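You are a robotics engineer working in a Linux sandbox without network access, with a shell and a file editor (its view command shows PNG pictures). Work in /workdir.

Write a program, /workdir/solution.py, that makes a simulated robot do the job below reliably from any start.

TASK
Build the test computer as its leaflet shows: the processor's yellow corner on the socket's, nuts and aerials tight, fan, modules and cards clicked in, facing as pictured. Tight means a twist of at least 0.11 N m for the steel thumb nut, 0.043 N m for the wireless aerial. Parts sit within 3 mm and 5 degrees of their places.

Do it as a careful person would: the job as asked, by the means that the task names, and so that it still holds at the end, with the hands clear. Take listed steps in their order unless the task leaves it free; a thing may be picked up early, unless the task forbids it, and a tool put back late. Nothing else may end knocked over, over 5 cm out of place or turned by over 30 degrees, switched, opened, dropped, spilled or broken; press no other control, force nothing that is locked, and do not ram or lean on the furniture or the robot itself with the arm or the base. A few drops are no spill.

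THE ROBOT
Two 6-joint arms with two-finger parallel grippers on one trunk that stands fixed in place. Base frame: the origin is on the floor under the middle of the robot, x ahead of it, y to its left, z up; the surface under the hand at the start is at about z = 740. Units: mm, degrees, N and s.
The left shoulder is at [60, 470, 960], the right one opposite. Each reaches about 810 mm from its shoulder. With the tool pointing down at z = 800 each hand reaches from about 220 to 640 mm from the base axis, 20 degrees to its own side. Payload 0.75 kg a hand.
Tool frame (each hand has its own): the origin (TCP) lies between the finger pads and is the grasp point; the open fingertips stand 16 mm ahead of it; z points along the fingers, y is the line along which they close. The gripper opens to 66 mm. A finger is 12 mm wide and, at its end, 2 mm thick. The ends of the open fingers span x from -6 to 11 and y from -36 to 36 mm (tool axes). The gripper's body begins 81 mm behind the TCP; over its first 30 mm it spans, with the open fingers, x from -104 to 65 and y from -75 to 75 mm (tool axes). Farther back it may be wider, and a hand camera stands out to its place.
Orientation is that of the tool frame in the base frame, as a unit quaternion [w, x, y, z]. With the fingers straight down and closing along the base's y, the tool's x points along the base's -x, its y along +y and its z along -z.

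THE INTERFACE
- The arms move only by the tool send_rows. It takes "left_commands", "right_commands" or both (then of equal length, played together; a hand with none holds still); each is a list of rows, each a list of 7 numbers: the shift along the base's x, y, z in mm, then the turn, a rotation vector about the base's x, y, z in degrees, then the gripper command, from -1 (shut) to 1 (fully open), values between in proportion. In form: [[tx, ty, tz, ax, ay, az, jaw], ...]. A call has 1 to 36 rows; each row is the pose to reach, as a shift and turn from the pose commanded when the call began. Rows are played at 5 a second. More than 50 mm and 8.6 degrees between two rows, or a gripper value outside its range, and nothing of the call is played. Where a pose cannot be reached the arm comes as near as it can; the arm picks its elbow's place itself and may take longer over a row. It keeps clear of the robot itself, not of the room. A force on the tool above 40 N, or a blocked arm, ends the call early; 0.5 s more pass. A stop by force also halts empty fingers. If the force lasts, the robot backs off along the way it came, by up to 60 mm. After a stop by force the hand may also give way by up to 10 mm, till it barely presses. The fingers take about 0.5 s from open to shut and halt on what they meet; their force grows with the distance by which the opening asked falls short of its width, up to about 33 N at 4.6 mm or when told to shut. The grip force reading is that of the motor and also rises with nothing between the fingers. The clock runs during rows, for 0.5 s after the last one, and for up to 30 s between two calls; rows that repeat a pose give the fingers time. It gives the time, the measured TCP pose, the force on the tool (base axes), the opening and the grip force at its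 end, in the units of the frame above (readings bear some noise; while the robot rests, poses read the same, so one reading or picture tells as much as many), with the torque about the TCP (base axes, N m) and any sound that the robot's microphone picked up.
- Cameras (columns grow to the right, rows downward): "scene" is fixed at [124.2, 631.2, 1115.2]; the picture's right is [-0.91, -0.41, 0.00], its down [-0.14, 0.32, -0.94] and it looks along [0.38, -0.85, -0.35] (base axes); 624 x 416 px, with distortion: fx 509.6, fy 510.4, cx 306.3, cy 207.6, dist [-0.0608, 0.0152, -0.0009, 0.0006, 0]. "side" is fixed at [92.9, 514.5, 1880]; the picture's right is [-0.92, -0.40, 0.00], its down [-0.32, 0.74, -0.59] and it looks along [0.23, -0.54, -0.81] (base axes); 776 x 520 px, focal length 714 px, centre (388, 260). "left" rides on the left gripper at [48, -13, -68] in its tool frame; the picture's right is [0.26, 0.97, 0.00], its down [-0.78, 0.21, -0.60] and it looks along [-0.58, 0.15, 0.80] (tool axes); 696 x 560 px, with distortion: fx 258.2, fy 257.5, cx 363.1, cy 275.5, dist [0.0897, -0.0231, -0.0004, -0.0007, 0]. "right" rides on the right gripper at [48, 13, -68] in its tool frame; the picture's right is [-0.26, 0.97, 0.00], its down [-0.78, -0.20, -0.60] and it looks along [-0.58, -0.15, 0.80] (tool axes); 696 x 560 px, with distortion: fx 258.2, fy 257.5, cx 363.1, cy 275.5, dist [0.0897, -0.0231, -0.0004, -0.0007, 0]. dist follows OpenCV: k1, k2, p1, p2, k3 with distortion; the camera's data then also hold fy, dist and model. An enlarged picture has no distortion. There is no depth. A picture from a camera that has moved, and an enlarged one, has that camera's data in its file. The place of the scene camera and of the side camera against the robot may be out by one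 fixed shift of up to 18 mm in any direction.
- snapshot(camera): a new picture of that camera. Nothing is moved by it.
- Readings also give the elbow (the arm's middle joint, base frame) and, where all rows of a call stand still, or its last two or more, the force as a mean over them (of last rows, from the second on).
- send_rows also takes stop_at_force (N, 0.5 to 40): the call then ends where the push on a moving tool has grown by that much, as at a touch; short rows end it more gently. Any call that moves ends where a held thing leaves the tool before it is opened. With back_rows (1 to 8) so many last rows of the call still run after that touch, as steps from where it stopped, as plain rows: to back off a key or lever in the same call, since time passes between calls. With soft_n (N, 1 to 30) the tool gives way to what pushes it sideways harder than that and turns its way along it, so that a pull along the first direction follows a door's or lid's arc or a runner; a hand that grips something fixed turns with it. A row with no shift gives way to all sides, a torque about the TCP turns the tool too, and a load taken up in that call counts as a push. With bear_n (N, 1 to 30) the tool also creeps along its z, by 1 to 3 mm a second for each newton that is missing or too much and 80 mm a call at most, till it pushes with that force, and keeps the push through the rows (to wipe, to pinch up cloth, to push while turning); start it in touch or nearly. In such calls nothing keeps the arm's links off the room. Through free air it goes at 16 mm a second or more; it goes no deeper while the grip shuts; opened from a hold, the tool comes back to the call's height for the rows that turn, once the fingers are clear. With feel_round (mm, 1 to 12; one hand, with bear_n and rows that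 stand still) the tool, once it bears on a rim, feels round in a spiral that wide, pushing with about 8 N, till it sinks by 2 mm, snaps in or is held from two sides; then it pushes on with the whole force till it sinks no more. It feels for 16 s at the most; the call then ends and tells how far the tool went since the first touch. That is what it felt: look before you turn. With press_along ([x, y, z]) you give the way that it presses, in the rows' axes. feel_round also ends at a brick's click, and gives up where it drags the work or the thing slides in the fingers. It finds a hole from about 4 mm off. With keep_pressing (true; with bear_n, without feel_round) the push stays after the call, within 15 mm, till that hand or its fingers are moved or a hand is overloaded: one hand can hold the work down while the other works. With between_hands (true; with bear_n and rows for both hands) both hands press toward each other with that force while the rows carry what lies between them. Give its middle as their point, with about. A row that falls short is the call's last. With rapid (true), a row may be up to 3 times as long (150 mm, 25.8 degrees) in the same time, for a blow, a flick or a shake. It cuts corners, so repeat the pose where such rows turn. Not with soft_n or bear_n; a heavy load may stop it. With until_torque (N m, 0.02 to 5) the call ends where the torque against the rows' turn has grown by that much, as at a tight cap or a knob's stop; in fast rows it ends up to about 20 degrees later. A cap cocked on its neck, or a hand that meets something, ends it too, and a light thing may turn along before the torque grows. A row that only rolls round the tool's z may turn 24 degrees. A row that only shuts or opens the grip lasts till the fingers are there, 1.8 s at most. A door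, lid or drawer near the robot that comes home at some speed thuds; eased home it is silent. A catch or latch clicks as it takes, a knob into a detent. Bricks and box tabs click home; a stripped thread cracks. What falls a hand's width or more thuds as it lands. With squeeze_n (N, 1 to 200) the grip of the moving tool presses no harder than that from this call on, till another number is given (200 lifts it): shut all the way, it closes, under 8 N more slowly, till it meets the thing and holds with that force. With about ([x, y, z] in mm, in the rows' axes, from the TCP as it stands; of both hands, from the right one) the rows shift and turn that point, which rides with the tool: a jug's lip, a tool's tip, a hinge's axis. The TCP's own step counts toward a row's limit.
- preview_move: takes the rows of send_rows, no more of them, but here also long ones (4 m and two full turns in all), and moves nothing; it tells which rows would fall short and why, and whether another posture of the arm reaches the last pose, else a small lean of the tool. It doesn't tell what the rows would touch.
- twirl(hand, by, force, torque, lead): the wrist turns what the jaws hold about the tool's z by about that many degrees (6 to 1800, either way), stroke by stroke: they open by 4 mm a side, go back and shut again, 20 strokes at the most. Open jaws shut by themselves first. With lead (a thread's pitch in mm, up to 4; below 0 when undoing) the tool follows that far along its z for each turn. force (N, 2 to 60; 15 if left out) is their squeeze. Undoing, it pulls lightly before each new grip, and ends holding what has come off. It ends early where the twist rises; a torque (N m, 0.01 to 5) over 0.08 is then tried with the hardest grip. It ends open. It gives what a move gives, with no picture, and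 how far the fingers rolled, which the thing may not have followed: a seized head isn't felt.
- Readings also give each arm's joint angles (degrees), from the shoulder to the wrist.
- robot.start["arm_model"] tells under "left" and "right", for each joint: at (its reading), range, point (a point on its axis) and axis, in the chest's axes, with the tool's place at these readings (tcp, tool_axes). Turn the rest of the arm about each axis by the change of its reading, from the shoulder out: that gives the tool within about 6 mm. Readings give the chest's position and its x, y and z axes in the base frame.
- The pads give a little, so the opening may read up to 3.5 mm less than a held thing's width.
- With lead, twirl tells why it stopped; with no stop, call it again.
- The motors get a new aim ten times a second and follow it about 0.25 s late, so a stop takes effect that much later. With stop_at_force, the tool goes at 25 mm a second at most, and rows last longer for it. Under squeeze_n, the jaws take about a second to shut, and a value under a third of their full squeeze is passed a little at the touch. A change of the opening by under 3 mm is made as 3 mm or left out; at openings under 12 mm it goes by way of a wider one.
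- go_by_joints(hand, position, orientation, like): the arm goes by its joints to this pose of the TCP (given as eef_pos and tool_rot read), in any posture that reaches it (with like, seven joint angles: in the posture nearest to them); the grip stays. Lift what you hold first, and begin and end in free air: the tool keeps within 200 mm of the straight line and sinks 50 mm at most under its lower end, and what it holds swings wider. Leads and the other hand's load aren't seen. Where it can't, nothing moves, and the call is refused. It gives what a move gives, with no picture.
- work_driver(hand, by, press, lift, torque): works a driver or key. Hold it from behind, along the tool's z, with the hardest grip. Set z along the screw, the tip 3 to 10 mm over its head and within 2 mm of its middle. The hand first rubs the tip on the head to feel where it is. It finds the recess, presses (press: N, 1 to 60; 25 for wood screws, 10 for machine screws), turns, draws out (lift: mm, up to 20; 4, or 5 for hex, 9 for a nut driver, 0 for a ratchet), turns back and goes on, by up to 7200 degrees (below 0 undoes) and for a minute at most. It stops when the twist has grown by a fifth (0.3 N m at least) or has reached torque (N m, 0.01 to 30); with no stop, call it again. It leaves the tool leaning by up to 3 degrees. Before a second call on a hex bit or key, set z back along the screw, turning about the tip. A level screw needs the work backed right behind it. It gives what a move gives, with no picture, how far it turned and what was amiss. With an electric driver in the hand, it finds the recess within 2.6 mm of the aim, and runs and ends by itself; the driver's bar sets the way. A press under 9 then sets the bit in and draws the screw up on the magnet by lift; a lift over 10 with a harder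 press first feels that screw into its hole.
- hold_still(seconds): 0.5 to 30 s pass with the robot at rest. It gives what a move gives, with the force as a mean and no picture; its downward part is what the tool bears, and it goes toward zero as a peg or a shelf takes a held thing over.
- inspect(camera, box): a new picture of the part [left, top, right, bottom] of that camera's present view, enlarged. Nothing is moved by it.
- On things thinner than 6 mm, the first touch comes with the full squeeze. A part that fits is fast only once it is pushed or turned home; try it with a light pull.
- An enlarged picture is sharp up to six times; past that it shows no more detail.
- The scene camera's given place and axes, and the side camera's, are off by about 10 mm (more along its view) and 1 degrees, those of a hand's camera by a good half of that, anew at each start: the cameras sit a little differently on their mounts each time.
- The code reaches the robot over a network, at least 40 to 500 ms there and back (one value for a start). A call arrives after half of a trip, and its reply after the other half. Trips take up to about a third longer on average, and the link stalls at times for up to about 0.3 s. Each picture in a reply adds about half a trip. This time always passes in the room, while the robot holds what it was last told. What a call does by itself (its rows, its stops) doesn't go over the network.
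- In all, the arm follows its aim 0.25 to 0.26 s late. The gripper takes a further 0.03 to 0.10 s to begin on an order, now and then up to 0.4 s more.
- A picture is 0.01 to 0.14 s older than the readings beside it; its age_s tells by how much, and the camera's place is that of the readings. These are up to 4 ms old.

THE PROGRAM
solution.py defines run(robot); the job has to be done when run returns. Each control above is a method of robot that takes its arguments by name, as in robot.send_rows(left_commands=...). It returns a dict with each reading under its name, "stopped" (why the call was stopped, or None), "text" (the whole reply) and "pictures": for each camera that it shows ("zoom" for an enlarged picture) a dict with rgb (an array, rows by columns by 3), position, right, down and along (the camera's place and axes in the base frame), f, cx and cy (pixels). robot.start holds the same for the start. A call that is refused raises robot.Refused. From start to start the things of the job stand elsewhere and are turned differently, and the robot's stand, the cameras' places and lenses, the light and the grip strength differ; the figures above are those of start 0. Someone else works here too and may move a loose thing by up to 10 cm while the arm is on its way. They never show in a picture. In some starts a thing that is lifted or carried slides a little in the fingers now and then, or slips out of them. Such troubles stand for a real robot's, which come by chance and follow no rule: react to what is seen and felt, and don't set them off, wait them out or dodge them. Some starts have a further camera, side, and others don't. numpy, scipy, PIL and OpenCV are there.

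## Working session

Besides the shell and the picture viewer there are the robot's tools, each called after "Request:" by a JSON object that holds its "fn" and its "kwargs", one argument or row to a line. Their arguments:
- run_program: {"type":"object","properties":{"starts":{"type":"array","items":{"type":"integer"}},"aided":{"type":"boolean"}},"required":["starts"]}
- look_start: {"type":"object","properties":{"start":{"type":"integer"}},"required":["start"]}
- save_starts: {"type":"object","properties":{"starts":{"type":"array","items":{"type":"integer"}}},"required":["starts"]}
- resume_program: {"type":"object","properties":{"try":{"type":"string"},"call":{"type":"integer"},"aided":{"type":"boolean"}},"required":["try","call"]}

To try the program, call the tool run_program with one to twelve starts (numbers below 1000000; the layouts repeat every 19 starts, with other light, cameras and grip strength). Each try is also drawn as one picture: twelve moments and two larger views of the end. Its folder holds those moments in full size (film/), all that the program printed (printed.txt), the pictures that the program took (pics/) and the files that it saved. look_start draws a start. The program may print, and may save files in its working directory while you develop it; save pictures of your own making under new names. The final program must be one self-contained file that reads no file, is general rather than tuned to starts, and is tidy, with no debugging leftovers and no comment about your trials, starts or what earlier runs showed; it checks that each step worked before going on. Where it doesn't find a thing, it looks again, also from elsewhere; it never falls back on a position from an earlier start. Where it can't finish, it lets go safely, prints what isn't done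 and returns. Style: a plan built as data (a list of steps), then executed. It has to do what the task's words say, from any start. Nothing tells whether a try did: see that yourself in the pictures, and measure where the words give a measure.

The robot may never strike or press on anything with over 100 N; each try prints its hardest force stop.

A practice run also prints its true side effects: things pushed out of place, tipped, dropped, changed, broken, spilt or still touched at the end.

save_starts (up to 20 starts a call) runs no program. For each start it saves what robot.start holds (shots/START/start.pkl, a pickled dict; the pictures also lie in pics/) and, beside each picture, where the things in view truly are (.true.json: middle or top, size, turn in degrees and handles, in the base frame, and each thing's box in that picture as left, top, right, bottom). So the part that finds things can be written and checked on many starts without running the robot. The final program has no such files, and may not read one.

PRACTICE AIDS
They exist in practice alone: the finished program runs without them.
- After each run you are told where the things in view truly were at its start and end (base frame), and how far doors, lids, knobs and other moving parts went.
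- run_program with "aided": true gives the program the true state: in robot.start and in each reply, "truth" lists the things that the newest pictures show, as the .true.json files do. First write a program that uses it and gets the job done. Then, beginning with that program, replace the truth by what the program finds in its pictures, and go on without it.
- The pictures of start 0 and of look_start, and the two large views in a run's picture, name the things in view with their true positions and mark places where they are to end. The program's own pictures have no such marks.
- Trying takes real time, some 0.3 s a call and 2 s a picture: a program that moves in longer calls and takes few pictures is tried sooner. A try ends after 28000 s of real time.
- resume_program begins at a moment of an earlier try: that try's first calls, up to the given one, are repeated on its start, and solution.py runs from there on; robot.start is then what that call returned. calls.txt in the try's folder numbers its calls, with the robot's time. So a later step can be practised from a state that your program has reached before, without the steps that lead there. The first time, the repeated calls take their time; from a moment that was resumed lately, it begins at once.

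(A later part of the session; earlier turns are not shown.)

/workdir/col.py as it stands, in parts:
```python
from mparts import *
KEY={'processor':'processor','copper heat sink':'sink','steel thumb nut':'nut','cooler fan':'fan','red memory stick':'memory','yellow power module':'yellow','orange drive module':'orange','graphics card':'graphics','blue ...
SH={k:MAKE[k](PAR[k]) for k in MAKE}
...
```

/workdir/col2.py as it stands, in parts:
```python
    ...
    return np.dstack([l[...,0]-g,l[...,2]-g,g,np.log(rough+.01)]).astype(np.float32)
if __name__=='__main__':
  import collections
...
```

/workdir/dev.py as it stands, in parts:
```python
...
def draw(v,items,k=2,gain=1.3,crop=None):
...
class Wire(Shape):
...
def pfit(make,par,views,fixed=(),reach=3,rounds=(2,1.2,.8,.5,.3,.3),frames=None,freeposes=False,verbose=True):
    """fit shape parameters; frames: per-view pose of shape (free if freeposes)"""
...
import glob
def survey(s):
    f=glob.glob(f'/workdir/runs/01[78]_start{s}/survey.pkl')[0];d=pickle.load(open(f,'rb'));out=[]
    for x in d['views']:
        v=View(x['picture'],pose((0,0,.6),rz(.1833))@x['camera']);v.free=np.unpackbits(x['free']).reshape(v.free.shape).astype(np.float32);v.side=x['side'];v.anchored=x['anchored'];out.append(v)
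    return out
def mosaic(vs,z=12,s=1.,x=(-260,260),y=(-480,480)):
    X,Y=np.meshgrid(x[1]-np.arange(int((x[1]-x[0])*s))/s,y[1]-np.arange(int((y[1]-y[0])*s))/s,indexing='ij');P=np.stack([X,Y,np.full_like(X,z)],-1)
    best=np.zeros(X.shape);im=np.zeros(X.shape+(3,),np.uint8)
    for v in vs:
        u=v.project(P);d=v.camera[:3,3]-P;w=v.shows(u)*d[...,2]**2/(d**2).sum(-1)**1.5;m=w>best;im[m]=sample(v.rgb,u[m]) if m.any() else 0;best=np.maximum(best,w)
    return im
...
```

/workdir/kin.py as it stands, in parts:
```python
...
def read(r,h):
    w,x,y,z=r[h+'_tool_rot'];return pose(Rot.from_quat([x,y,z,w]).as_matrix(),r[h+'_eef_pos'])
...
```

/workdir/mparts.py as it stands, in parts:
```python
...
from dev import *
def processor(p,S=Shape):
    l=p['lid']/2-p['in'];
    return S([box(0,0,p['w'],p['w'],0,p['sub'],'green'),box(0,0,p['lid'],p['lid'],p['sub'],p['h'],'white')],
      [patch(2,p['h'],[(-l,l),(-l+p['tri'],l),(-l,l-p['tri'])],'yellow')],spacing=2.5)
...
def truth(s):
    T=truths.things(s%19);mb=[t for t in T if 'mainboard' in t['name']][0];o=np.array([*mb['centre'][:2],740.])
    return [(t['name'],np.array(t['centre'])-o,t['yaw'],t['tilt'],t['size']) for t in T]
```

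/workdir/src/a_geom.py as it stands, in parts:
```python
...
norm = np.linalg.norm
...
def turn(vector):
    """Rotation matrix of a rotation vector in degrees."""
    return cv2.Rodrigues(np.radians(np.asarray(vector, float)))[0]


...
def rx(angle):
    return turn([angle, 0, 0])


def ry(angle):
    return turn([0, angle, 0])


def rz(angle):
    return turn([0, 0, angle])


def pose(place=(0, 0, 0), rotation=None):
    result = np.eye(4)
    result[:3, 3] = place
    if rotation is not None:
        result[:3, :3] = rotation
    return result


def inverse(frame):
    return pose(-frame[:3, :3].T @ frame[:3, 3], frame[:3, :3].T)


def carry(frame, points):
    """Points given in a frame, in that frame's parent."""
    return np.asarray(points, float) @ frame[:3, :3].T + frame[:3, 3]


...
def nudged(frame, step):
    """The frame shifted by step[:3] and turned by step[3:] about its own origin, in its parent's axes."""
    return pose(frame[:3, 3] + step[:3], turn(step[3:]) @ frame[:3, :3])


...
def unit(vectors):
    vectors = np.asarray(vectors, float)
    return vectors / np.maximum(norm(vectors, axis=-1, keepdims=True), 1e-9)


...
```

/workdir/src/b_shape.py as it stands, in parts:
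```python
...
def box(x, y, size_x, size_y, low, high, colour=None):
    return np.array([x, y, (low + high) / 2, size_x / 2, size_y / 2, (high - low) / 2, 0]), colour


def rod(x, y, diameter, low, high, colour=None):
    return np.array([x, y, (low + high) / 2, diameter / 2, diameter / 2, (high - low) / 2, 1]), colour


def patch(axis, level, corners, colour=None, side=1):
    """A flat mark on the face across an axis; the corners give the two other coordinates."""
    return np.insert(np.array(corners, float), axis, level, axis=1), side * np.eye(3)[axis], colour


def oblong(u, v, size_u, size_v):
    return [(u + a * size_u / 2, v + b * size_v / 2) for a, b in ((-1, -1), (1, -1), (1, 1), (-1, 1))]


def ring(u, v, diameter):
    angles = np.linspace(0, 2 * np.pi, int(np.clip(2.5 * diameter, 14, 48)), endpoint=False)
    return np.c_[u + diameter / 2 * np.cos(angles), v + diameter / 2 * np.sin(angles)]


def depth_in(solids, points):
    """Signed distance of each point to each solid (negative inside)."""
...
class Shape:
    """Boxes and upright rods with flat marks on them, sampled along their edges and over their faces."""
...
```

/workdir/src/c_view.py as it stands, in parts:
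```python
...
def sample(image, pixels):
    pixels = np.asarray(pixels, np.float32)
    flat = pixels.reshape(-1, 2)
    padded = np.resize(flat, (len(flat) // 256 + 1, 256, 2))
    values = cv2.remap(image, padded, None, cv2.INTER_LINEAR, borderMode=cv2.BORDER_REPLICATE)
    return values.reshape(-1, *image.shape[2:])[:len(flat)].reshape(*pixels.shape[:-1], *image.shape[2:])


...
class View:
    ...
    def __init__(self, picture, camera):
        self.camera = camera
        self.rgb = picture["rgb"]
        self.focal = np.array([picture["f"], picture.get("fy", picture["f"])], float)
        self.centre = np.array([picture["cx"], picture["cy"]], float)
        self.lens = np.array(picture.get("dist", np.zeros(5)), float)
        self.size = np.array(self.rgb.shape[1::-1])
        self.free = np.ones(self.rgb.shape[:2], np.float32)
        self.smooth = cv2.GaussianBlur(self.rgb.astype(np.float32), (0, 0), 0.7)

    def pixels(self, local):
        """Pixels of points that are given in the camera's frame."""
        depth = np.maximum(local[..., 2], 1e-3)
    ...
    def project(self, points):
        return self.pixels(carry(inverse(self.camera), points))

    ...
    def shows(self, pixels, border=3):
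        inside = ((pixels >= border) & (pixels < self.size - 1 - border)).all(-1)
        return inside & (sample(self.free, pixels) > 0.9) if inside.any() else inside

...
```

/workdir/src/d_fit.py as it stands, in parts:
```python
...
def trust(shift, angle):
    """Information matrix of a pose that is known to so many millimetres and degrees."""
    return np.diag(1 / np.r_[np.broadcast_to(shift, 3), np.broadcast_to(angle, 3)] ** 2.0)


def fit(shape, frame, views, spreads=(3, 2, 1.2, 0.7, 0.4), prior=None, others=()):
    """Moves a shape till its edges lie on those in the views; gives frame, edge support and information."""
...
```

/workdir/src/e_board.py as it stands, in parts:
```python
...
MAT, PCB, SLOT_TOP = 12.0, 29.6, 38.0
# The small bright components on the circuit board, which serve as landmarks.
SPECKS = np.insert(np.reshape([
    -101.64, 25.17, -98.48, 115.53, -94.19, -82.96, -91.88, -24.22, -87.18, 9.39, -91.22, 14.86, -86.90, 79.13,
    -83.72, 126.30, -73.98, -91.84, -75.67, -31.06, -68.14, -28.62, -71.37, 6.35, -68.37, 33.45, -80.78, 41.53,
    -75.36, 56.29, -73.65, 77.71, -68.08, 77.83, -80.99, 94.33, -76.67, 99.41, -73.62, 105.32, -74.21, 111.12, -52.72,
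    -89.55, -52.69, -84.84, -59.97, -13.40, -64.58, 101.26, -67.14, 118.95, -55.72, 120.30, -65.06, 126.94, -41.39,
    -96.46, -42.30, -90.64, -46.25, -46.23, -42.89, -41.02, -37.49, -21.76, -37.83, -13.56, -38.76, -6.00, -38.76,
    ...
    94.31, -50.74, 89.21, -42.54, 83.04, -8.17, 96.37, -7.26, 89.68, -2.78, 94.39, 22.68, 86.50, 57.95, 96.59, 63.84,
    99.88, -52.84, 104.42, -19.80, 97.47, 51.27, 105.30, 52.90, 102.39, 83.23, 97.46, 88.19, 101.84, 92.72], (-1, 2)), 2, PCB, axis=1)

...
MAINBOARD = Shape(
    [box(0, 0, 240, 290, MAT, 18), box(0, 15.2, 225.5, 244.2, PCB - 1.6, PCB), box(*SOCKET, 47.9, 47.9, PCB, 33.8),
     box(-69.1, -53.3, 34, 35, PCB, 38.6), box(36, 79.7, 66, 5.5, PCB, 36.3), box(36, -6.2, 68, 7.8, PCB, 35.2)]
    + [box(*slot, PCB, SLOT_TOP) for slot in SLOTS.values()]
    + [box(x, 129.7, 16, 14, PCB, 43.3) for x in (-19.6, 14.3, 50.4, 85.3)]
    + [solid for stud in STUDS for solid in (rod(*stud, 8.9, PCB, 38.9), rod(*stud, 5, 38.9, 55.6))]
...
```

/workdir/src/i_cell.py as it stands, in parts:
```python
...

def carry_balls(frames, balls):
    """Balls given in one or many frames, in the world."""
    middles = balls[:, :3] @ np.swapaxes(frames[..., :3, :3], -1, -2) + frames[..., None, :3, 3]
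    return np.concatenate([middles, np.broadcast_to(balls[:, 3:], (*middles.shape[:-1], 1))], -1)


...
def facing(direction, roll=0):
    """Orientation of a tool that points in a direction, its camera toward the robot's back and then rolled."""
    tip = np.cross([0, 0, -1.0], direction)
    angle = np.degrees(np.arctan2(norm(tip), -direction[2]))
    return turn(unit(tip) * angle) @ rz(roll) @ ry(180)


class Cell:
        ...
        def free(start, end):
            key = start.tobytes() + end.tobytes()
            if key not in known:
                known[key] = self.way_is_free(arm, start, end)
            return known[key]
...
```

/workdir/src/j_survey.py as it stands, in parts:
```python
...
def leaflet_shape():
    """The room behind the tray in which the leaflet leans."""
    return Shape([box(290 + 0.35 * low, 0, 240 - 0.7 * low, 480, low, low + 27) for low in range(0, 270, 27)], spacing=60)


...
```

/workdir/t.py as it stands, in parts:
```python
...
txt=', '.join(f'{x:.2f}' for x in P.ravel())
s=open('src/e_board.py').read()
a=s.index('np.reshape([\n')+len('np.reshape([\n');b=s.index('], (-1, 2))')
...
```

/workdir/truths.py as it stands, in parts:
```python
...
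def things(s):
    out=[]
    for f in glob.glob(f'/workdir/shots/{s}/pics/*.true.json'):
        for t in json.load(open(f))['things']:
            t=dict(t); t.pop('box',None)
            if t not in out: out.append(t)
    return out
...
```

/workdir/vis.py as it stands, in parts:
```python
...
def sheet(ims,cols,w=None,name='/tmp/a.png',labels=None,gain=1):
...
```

```bash
cd /workdir && ./py - <<'E'
from e_board import *
s=open('src/e_board.py').read()
a=s.index('np.reshape([\n')+len('np.reshape([\n');b=s.index('], (-1, 2))')
v=[f'{x:.2f}, {y:.2f},' for x,y in SPECKS[:,:2]];lines=[];cur='   '
for t in v:
    if len(cur)+1+len(t)>118: lines.append(cur);cur='   '
    cur+=' '+t
lines.append(cur[:-1])
open('src/e_board.py','w').write(s[:a]+'\n'.join(lines)+s[b:])
E
cat > ftray.py <<'E'
from mparts import *
H=dict(r1=(55,-185,137,12),r2=(55,-230,137,12),o=(10,-295,33,12),y=(85,-295,59,12),g=(-65,-252,12,96),s=(-125,-252,12,33))
par=dict(x=-15,y=0,sx=300,sy=690,z=12,top=21,px=-120,py=200,pw=28,pz=22)
for k,v in H.items(): par.update({k+n:a for n,a in zip(('x_','y_','l','w'),v)})
def tray(p): return Wire([box(p['x'],p['y'],p['sx'],p['sy'],0,p['z']),box(p['px'],p['py'],p['pw'],p['pw'],p['z'],p['pz'])]+[box(*[p[k+n] for n in('x_','y_','l','w')],p['z'],p['top']) for k in H],spacing=4)
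vs=[v for s in (4,5,19) for v in survey(s)[::1] if abs(v.camera[1,3])>60][::2]
par,_=pfit(tray,par,vs,rounds=(1.5,1,.7,.5))
sheet([draw(v,[(tray(par),np.eye(4))],k=1) for v in vs if v.side=='right'][:4],2)
E
time ./py ftray.py
```

```text
[0.39 0.36] x=-15.05 y=-0.10 sx=298.38 sy=688.23 z=10.71 top=21.14 px=-120.22(±0.2) py=200.69(±0.2) pw=27.41(±0.3) pz=21.27(±0.3) r1x_=55.35(±0.3) r1y_=-185.07 r1l=137.44(±0.5) r1w=11.72(±0.2) r2x_=55.02(±0.3) r2y_=-229.67 r2l=137.46(±0.5) r2w=12.12 ox_=10.48(±0.3) oy_=-295.62 ol=35.06(±0.5) ow=11.27(±0.2) yx_=85.91(±0.2) yy_=-295.03 yl=58.73(±0.4) yw=10.38(±0.2) gx_=-65.35 gy_=-251.03(±0.2) gl=11.11(±0.2) gw=97.61(±0.3) sx_=-125.50(±0.2) sy_=-251.68(±0.3) sl=10.12(±0.3) sw=32.85(±0.7)
real	0m4.363s
user	0m3.994s
sys	0m0.356s
```

View /tmp/a.png

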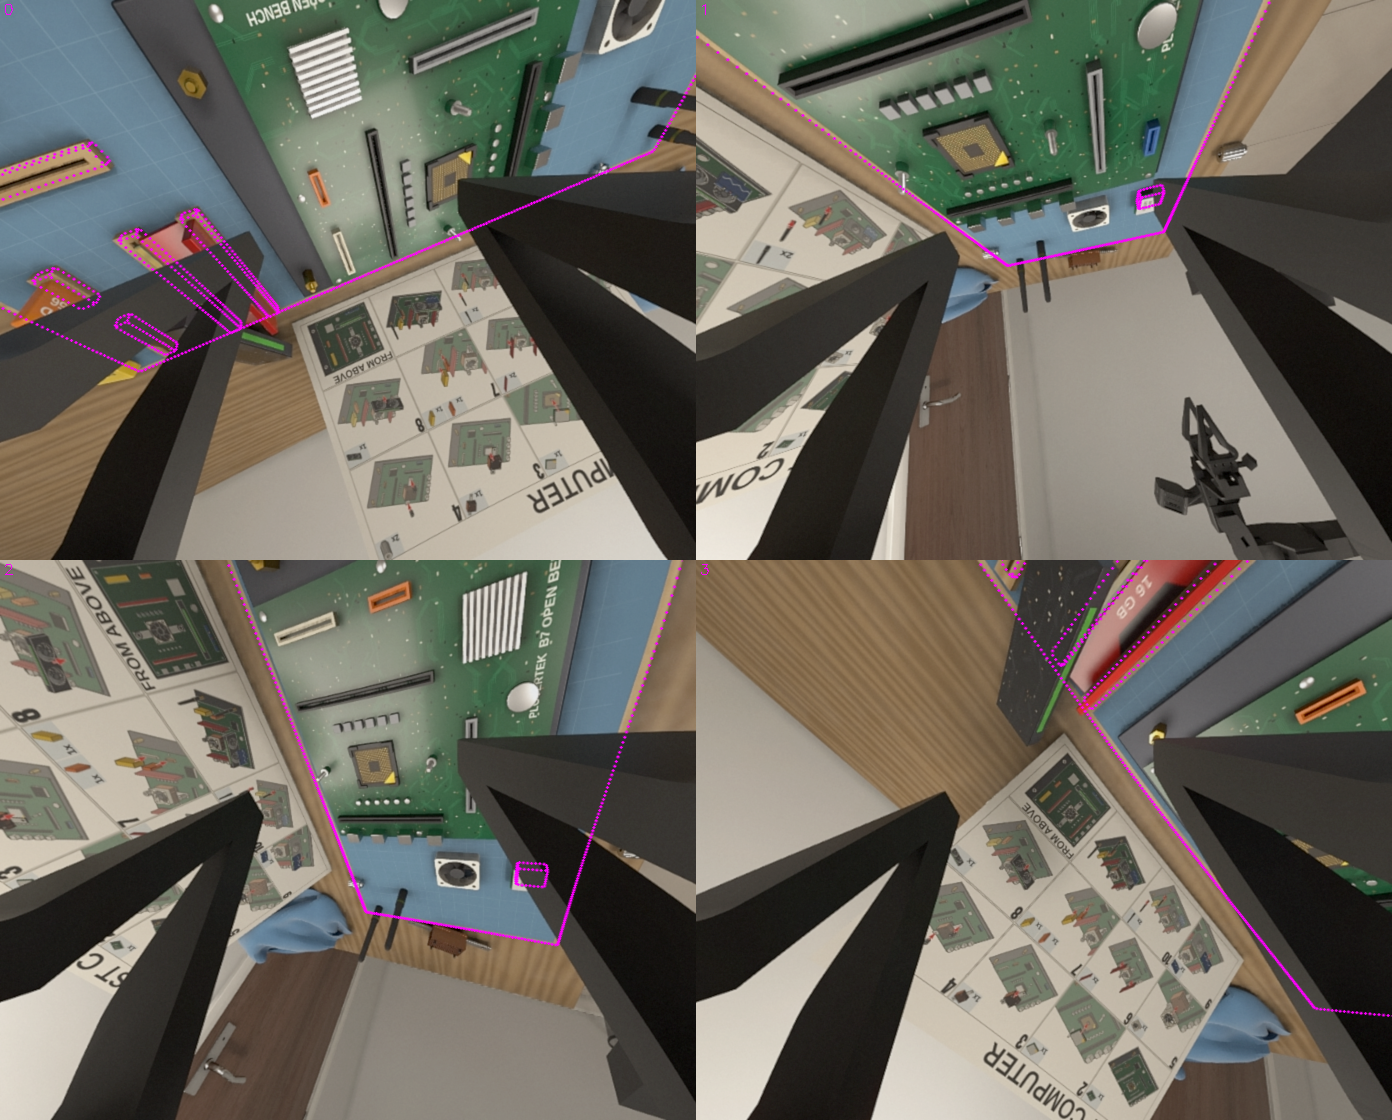

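```bash
cd /workdir && cat >> src/e_board.py <<'E'

# The tray under the mainboard, with the holders for the cards and the processor's pedestal.
TRAY = Shape(
    [box(-15, 0, 300, 690, 0, MAT), box(-120, 200, 28, 28, MAT, 22)]
    + [box(*holder, MAT, 21) for holder in ((55, -185, 137.5, 12), (55, -230, 137.5, 12), (10, -295, 34, 12),
                                            (85, -295, 59, 12), (-65, -252, 12, 97), (-125, -252, 12, 34))], spacing=12)
E
mv src/f_hand.py src/g_hand.py; mv src/g_sight.py src/h_sight.py; mv src/h_arm.py src/j_arm.py; mv src/i_cell.py src/k_cell.py; mv src/j_survey.py src/l_survey.py
sed -i '1s/.*/from f_parts import */' src/g_hand.py; sed -i '1s/.*/from g_hand import */' src/h_sight.py; sed -i '1s/.*/from i_search import */' src/j_arm.py; sed -i '1s/.*/from j_arm import */' src/k_cell.py; sed -i '1s/.*/from k_cell import */' src/l_survey.py
cat > src/f_parts.py <<'E'
from e_board import *


# ---------------------------------------------------------------- the parts
# A part's frame lies at the middle of its underside, with z up as it is built in and x along its length.

TAB = 6.0
UP, FLAT = [(0, 0, 1)], [(0, 1, 0), (0, -1, 0)]
FLIPS = [turn(axis) for axis in np.vstack([np.zeros(3), 180 * np.eye(3)])]
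QUARTERS = [rz(angle) for angle in (0, 90, 180, 270)]


class Kind:
    """A kind of part: its shape and main colour, which axes may point up at rest, and the turns that look alike."""

    def __init__(self, name, shape, colour, rests, twins, count=1):
        self.name, self.shape, self.colour, self.rests, self.count = name, shape, colour, rests, count
        middle = pose(shape.solids[0, :3])
        self.twins = [middle @ pose(rotation=twin) @ inverse(middle) for twin in twins]
        self.round = bool(shape.solids[0, 6])


def card(length, thickness, height, tab, colour, marks=(), **options):
    return Shape([box(0, 0, length, thickness, TAB, height, colour), box(0, 0, tab, 1.6, 0, TAB, "gold")], marks, **options)


CORNERS = np.array(list(itertools.product((-1, 1), repeat=2)))
PROCESSOR = Kind("processor", Shape(
    [box(0, 0, 36, 36, 1.6, 6, "white"), box(0, 0, 40, 40, 0, 1.6, "green")],
    [patch(2, 6, [(-17.5, 17.5), (-5.5, 17.5), (-17.5, 5.5)], "yellow")]), "white", UP, QUARTERS)
SINK = Kind("heat sink", Shape(
    [box(0, 0, 54, 54, 0, 30, "copper"), box(0, 0, 140, 18, 1, 3.5, "steel")]
    + [rod(x, y, 4, 30, 38, "dark") for x, y in 20 * CORNERS],
    [patch(2, 3.5, ring(x, 0, 6.5)) for x in (-60, 60)], spacing=3), "copper", UP + FLAT, QUARTERS[:2])
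NUT = Kind("thumb nut", Shape(
    [rod(0, 0, 15.7, 3.5, 24, "steel"), rod(0, 0, 10.5, 0, 3.5, "steel")],
    [patch(2, 24, ring(0, 0, 5.5)), patch(2, 0, ring(0, 0, 7), side=-1)], spacing=2), "steel", UP + FLAT, FLIPS[:2], 2)
FAN = Kind("fan", Shape(
    [box(0, 0, 52, 52, 0, 15, "white")],
    [patch(2, 15, ring(0, 0, 46), "dark")] + [patch(2, 15, ring(x, y, 4.6)) for x, y in 20 * CORNERS]),
    "dark", UP, FLIPS[:1])
MEMORY = Kind("memory stick", card(
    133, 7, 36, 127, "red", [patch(1, 3.5 * side, [(-24, 35), (-16, 23), (16, 23), (24, 35)], side=side)
                             for side in (-1, 1)], spacing=3), "red", UP + FLAT, FLIPS[:2], 2)
YELLOW = Kind("yellow module", card(54, 14, 40, 49, "yellow", rounding=1.2), "yellow", UP + FLAT, FLIPS[:2])
ORANGE = Kind("orange module", card(28, 9, 46, 23, "orange", rounding=1.2), "orange", UP + FLAT, FLIPS[:2])
GRAPHICS = Kind("graphics card", card(
    150, 18, 64, 86, "dark", [patch(1, -9, ring(x, 35, 46), side=-1) for x in (-33, 33)]
    + [patch(2, 64, oblong(0, 0, 100, 7), "lime")], spacing=3.5), "dark", UP + FLAT, FLIPS)
SOUND = Kind("sound card", card(
    70, 9, 50, 23, "blue", [patch(2, 50, ring(x, -1, 6.5), colour) for x, colour in ((-15, "lime"), (0, None), (15, "white"))]),
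    "blue", UP + FLAT, FLIPS)
AERIAL = Kind("aerial", Shape(
    [rod(0, 0, 11, 40, 102, "dark"), rod(0, 0, 14, 0, 40, "dark")], spacing=3), "dark", UP + FLAT, FLIPS[:1], 2)
AERIAL.twins.append(pose((0, 0, 102), rx(180)))
KINDS = [YELLOW, MEMORY, SOUND, SINK, ORANGE, GRAPHICS, FAN, PROCESSOR, AERIAL, NUT]
E
cat > src/i_search.py <<'E'
from h_sight import *


# ---------------------------------------------------------------- finding the parts

# Log of red and of blue over green, log brightness against the mat, and log roughness: means, then spreads.
BACKDROP = np.array([(-0.31, 0.20, 0.0, -3.9, 0.05, 0.04, 0.22, 0.5), (-0.38, 0.25, -0.45, -3.5, 0.09, 0.06, 0.3, 0.6),
                     (0.15, -0.25, -0.06, -3.9, 0.06, 0.05, 0.2, 0.4), (0.19, -0.30, -0.5, -3.4, 0.07, 0.08, 0.3, 0.5)])
MATERIALS = {"copper": (0.43, -0.37, -0.6, -1.9, 0.16, 0.15, 0.55, 0.8),
             "dark": (-0.03, 0.03, -0.85, -2.9, 0.1, 0.09, 0.42, 0.75),
             "steel": (0, -0.02, 0.05, -2.3, 0.11, 0.1, 0.45, 0.6),
             "white": (0, 0, 0.5, -2.9, 0.07, 0.06, 0.3, 0.85),
             "red": (1.04, -0.05, -1.1, -2.7, 0.38, 0.17, 0.45, 0.7),
             "orange": (0.46, -0.58, 0, -3.1, 0.12, 0.22, 0.3, 0.65),
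             "yellow": (0.08, -1.23, 0.4, -3.1, 0.07, 0.33, 0.35, 0.85),
             "blue": (-0.6, 0.53, -0.5, -3.2, 0.22, 0.08, 0.35, 0.6),
             "lime": (-0.58, -0.55, 0.5, -2.6, 0.13, 0.22, 0.3, 0.6),
             "gold": (0.04, -0.5, -0.2, -2.0, 0.07, 0.2, 0.35, 0.5),
             "green": (-0.55, -0.11, -0.6, -2.9, 0.16, 0.12, 0.4, 0.8)}
NAMES = list(MATERIALS)


def mat_colour(views):
    x, y = np.meshgrid(np.arange(-150, 125, 12), np.r_[-335:-150:12, 160:340:12])
    points, colours = np.c_[x.ravel(), y.ravel(), np.full(x.size, MAT)], []
    for view in views:
        pixels = view.project(points)
        colours.append(sample(view.smooth, pixels)[view.shows(pixels) & (norm(points - view.camera[:3, 3], axis=1) < 400)])
    return np.median(np.vstack(colours), 0)


def likeness(view):
    """For every second pixel and each material, how likely the pixel shows it; below zero where nothing is seen."""
    if view.materials is None:
        shade = np.log(view.smooth[::2, ::2] + 8) - np.log(view.mat + 8)
        raw = np.log(view.rgb[..., 1] + np.float32(8))
        rough = cv2.GaussianBlur(np.abs(raw - cv2.GaussianBlur(raw, (0, 0), 1.2)), (0, 0), 1.5)[::2, ::2]
        traits = np.dstack([shade[..., 0] - shade[..., 1] - 0.29, shade[..., 2] - shade[..., 1] + 0.19, shade[..., 1],
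                            np.log(rough + 0.01)]).astype(np.float32)
        chances = np.dstack([(1 + (((traits - row[:4]) / row[4:]) ** 2).sum(2) / 8) ** -6 / row[4:].prod()
                             for row in np.vstack([list(MATERIALS.values()), BACKDROP]).astype(np.float32)])
        own, rest = chances[..., :len(NAMES)], chances[..., len(NAMES):].sum(2, keepdims=True)
        view.materials = (own / (0.75 * own + 0.25 * own.sum(2, keepdims=True) + rest + 0.5)).astype(np.float16)
        view.materials[view.free[::2, ::2] < 0.5] = -1
        view.materials[[0, -1]] = view.materials[:, [0, -1]] = -1
    return view.materials


def material_at(view, points, materials):
    maps = likeness(view)
    columns, rows = np.moveaxis((view.project(points) / 2 + 0.5).astype(int), -1, 0)
    return maps[np.clip(rows, 0, len(maps) - 1), np.clip(columns, 0, maps.shape[1] - 1), materials].astype(np.float32)


def colour_score(shape, frames, views, count=110):
    """How well the colours in the views suit a shape at each of many poses, from 0 to 1."""
    known = np.nonzero(shape.colours != "")[0]
    some = known[np.random.default_rng(0).permutation(len(known))[:count]]
    materials = [NAMES.index(colour) for colour in shape.colours[some]]
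    turned = np.swapaxes(frames[:, :3, :3], 1, 2)
    points, normals = shape.points[some] @ turned + frames[:, None, :3, 3], shape.normals[some] @ turned
    total, weights = 0, 1e-9
    for view in views:
        values = material_at(view, points, materials)
        weight = np.maximum((unit(view.camera[:3, 3] - points) * normals).sum(2), 0) * np.where(values < 0, 0.2, 1)
        total, weights = total + (weight * np.where(values < 0, 0.3, values)).sum(1), weights + weight.sum(1)
    return total / weights


def nearest_views(views, point, count):
    """The views that show a point best."""
    around = point + 12 * np.vstack([np.eye(3), -np.eye(3)])
    worth = [view.shows(view.project(around)).mean() ** 2 * view.focal[0] / norm(view.camera[:3, 3] - point)
             * (unit(view.camera[:3, 3] - point)[2] + 0.6) for view in views]
    return [views[index] for index in np.argsort(worth)[::-1][:count] if worth[index] > 0.3 * max(worth)]


class Search:
    """Looks for parts in some views of a stretch of the table, apart from the things that are known."""

    def __init__(self, views, known, low=(-250, -470), high=(260, 470)):
        self.views, self.known = views, list(known)
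        self.grid = np.stack(np.meshgrid(*[np.arange(a, b, 5.0) for a, b in zip(low, high)], [8, 20, 34, 52],
                                         indexing="ij"), -1)
        self.votes, weights = np.zeros((*self.grid.shape[:3], len(NAMES)), np.float32), 0.15
        for view in views:
            values = material_at(view, self.grid, slice(None))
            weight = (values[..., :1] >= 0) * (250 / norm(self.grid - view.camera[:3, 3], axis=-1, keepdims=True)) ** 4
            self.votes, weights = self.votes + weight * values, weights + weight
        self.votes = (self.votes / weights).astype(np.float32)
        for shape, frame in self.known:
            self.strike(shape, frame)

    def strike(self, shape, frame):
        local = carry(inverse(frame), self.grid)
        near = norm(local - np.clip(local, shape.low, shape.high), axis=-1) < 12
        inside = np.zeros(near.shape, bool)
        inside[near] = depth_in(shape.solids, local[near]).min(1) < 7
        self.votes[inside] = 0

    def spots(self, kind, count):
        """The places where a kind's colour shows most."""
        votes = cv2.GaussianBlur(self.votes[..., NAMES.index(kind.colour)], (0, 0), 0.4 + kind.shape.radius / 30)
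        spots = []
        for _ in range(count):
            spots.append(self.grid[np.unravel_index(votes.argmax(), votes.shape)])
            votes[norm(self.grid[..., :2] - spots[-1][:2], axis=-1) < 18 + 0.15 * kind.shape.radius] = 0
        return spots

    def clash(self, shape, frames):
        """How deep a shape at each of some poses would stand in the table or in known things."""
        points = carry_balls(frames, shape.balls[::1 + len(shape.balls) // 40])[..., :3]
        depth = np.maximum(-points[..., 2], 0)
        for other, frame in self.known:
            local = carry(inverse(frame), points)
            near = ((local > other.low) & (local < other.high)).all(-1)
            depth[near] = np.maximum(depth[near], -depth_in(other.solids, local[near]).min(1))
        return depth.max(1)

    def guesses(self, kind, spot):
        """The poses about a spot that suit the colours best."""
        shape, views = kind.shape, nearest_views(self.views, spot, 4)
        about = pose(-shape.middle)
        turns = [rz(yaw) @ facing(-np.array(up, float)).T @ ry(180) for up in kind.rests
                 for yaw in (range(0, 360, 15) if up not in UP or not kind.round else [0])]
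        reach = 0.25 * shape.radius
        frames = np.array([pose((spot[0] + x, spot[1] + y, level + np.abs(rotation[2]) @ (shape.high - shape.middle)),
                                rotation) @ about for rotation in turns for level in (2, MAT + 2)
                           for x, y in ((0, 0), *(reach * CORNERS))])
        scores = colour_score(shape, frames, views, 60)
        random, found = np.random.default_rng(0), []
        for _ in range(3):
            frame = frames[scores.argmax()] @ inverse(about)
            scores[np.einsum("nij,ij->n", frames[:, :3, :3], frame[:3, :3]) > 2.5] = 0
            spread = np.r_[reach, reach, 6, 9, 9, 9]
            for _ in range(7):
                steps = random.normal(size=(90, 6)) * spread
                tried = np.tile(frame, (len(steps), 1, 1))
                tried[:, :3, 3] += steps[:, :3]
                tried[:, :3, :3] = Rotation.from_rotvec(steps[:, 3:], degrees=True).as_matrix() @ frame[:3, :3]
                worth = colour_score(shape, tried @ about, views) - 0.01 * self.clash(shape, tried @ about)
                best = steps[np.argsort(-worth)[:12]]
                frame, spread = nudged(frame, best.mean(0)), 0.35 * spread + 0.65 * best.std(0)
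            found.append((worth.max(), frame @ about))
        return found

    def weigh(self, kind, frame, spreads):
        """Fits a part's edges from a pose on; gives how sure the result is, and its pose."""
        shape = kind.shape
        views = nearest_views(self.views, carry(frame, shape.middle), 5)
        others = [(other.solids, place) for other, place in self.known
                  if norm(carry(place, other.middle) - frame[:3, 3]) < other.radius + shape.radius + 40]
        frame, support, _ = fit(shape, frame, views, spreads, (frame, trust(8, 10)), others)
        colours = colour_score(shape, frame[None], views, 600)[0]
        return support * colours / (1 + max(self.clash(shape, frame[None])[0] - 2.5, 0) / 4), frame

    def find(self, kind, spots=4):
        """The likeliest pose of a part of some kind, and how sure it is."""
        guesses = [guess for spot in self.spots(kind, spots) for guess in self.guesses(kind, spot)]
        guesses = [frame for _, frame in sorted(guesses, key=lambda guess: -guess[0])[:5]]
        _, frame = max((self.weigh(kind, frame, (3, 2, 1.2, 0.7)) for frame in guesses), key=lambda found: found[0])
        return max((self.weigh(kind, frame @ twin, (2, 1.2, 0.7, 0.5)) for twin in kind.twins), key=lambda found: found[0])

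    def take(self, shape, frame):
        self.known.append((shape, frame))
        self.strike(shape, frame)
E
./py - <<'E'
s=open('src/k_cell.py').read()
def cut(name):
    global s
    a=s.index(f'def {name}(');b=s.index('\n\n\n',a)+3;t=s[a:b];s=s[:a]+s[b:];return t
t=cut('carry_balls')+cut('between')+cut('facing')
open('src/k_cell.py','w').write(s)
open('src/a_geom.py','a').write('\n\n'+t.rstrip()+'\n')
s=open('src/c_view.py').read()
s=s.replace("(0, 0), 0.7)\n\n    def pixels","(0, 0), 0.7)\n        self.mat, self.materials = None, None\n\n    def pixels");open('src/c_view.py','w').write(s)
s=open('src/i_search.py').read()
s=s.replace("rz(yaw) @ facing(-np.array(up, float)).T @ ry(180)","rz(yaw) @ turn(90 * np.cross(up, UP[0]))");open('src/i_search.py','w').write(s)
E
cat > tsearch.py <<'E'
from mparts import *
from l_survey import *
import time
TN={'processor':'processor','heat sink':'copper heat sink','thumb nut':'steel thumb nut','fan':'cooler fan','memory stick':'red memory stick','yellow module':'yellow power module','orange module':'orange drive module','graphics card':'graphics card','sound card':'blue sound card','aerial':'wireless aerial'}
def load(s):
    vs=survey(s)
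    for sd in('left','right'):
        m=mat_colour([v for v in vs if v.side==sd])
        for v in vs:
            if v.side==sd: v.mat=m
    return vs
if __name__=='__main__':
  for s in map(int,sys.argv[1:]):
    vs=load(s);t0=time.time();S=Search(vs,[(MAINBOARD,np.eye(4)),(TRAY,np.eye(4)),(leaflet_shape(),pose((20,0,0)))]);T=truth(s);out=[];ims=[]
    for k in KINDS:
        for _ in range(k.count):
            q,X=S.find(k);S.take(k.shape,X);c=carry(X,k.shape.middle if k is not SINK else [0,0,15])
            t=min((t for t in T if t[0]==TN[k.name]),key=lambda t:norm(t[1]-c));tilt=np.degrees(np.arccos(X[2,2]))
            bad=norm(t[1]-c)>2.5 or abs(tilt-t[3])>5
            out.append(f"{k.name[:4]} {q:.2f}"+(f" BAD d={norm(t[1]-c):.0f} tilt {tilt:.0f}/{t[3]}" if bad else ''))
            ims.append(cv2.resize(draw(nearest_views(vs,c,1)[0],[(k.shape,X)],k=3,crop=1.4),(275,220)))
    print(s,f'{time.time()-t0:.0f}s',' | '.join(out));sheet(ims,7,name=f'/tmp/s{s}.png')
E
(./py tsearch.py 4 5 7 10 & ./py tsearch.py 11 13 15 19; wait)
```

```text
Traceback (most recent call last):
  File "/workdir/tsearch.py", line 14, in <module>
    vs=load(s);t0=time.time();S=Search(vs,[(MAINBOARD,np.eye(4)),(TRAY,np.eye(4)),(leaflet_shape(),pose((20,0,0)))]);T=truth(s);out=[];ims=[]
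  File "/workdir/tsearch.py", line 6, in load
    vs=survey(s)
TypeError: survey() missing 2 required positional arguments: 'arm' and 'spots'
Traceback (most recent call last):
  File "/workdir/tsearch.py", line 14, in <module>
    vs=load(s);t0=time.time();S=Search(vs,[(MAINBOARD,np.eye(4)),(TRAY,np.eye(4)),(leaflet_shape(),pose((20,0,0)))]);T=truth(s);out=[];ims=[]
  File "/workdir/tsearch.py", line 6, in load
    vs=survey(s)
TypeError: survey() missing 2 required positional arguments: 'arm' and 'spots'
```

```bash
cd /workdir && sed -i 's/^def survey(s):/def old_survey(s):/' dev.py && sed -i 's/vs=survey(s)/vs=old_survey(s)/' tsearch.py col.py col2.py && (./py tsearch.py 4 5 7 10 & ./py tsearch.py 11 13 15 19; wait)
```

```text
4 16s yell 0.55 | memo 0.15 BAD d=15 tilt 24/0 | memo 0.37 | soun 0.54 | heat 0.26 | oran 0.42 | grap 0.18 BAD d=438 tilt 160/70 | fan 0.55 | proc 0.49 | aeri 0.10 BAD d=520 tilt 86/0 | aeri 0.12 BAD d=508 tilt 95/0 | thum 0.32 BAD d=182 tilt 168/90 | thum 0.20 BAD d=117 tilt 71/90
5 16s yell 0.61 | memo 0.18 BAD d=16 tilt 6/103 | memo 0.38 | soun 0.45 | heat 0.33 | oran 0.51 | grap 0.47 BAD d=486 tilt 11/90 | fan 0.12 BAD d=469 tilt 15/0 | proc 0.54 | aeri 0.24 BAD d=435 tilt 88/0 | aeri 0.22 BAD d=380 tilt 89/0 | thum 0.33 BAD d=480 tilt 87/90 | thum 0.20 BAD d=344 tilt 93/90
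7 16s yell 0.53 | memo 0.35 BAD d=4 tilt 10/0 | memo 0.29 BAD d=7 tilt 11/0 | soun 0.50 | heat 0.10 BAD d=16 tilt 90/0 | oran 0.41 | grap 0.03 BAD d=264 tilt 8/0 | fan 0.09 BAD d=264 tilt 14/15 | proc 0.47 BAD d=2 tilt 7/0 | aeri 0.19 BAD d=308 tilt 17/0 | aeri 0.18 BAD d=407 tilt 96/0 | thum 0.18 BAD d=50 tilt 25/90 | thum 0.18 BAD d=76 tilt 92/90
10 14s yell 0.54 | memo 0.39 | memo 0.36 | soun 0.50 | heat 0.15 BAD d=11 tilt 88/7 | oran 0.39 | grap 0.24 BAD d=236 tilt 174/0 | fan 0.63 | proc 0.51 | aeri 0.09 BAD d=295 tilt 82/0 | aeri 0.06 BAD d=301 tilt 82/0 | thum 0.33 | thum 0.29 BAD d=283 tilt 59/90Traceback (most recent call last):
  File "/workdir/tsearch.py", line 17, in <module>
    q,X=S.find(k);S.take(k.shape,X);c=carry(X,k.shape.middle if k is not SINK else [0,0,15])
        ~~~~~~^^^
  File "/workdir/src/i_search.py", line 161, in find
    _, frame = max((self.weigh(kind, frame, (3, 2, 1.2, 0.7)) for frame in guesses), key=lambda found: found[0])
               ~~~^^^^^^^^^^^^^^^^^^^^^^^^^^^^^^^^^^^^^^^^^^^^^^^^^^^^^^^^^^^^^^^^^^^^^^^^^^^^^^^^^^^^^^^^^^^^^^
  File "/workdir/src/i_search.py", line 161, in <genexpr>
    _, frame = max((self.weigh(kind, frame, (3, 2, 1.2, 0.7)) for frame in guesses), key=lambda found: found[0])
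                    ~~~~~~~~~~^^^^^^^^^^^^^^^^^^^^^^^^^^^^^^^
  File "/workdir/src/i_search.py", line 154, in weigh
    colours = colour_score(shape, frame[None], views, 600)[0]
              ~~~~~~~~~~~~~~~~~~~~~~~~~~~~~~~~~~~~~~~~~~~~^^^
TypeError: 'float' object is not subscriptable
```

```bash
cd /workdir && cat > t.py <<'E'
from tsearch import *
ims=[]
for s in (7,4):
    vs=load(s);S=Search(vs,[(MAINBOARD,np.eye(4)),(TRAY,np.eye(4)),(leaflet_shape(),pose((20,0,0)))])
    ims.append(cv2.resize(mosaic(vs,x=(-250,260),y=(-470,470)),(188*3,102*3)))
    for m in('dark','steel','copper','white','red'):
        a=S.votes[...,NAMES.index(m)].max(2)[::-1,::-1];ims.append(cv2.resize(np.dstack([(a*255).clip(0,255).astype(np.uint8)]*3),None,fx=3,fy=3,interpolation=0))
sheet(ims,3)
E
./py t.py
```

```text
(no output)
```

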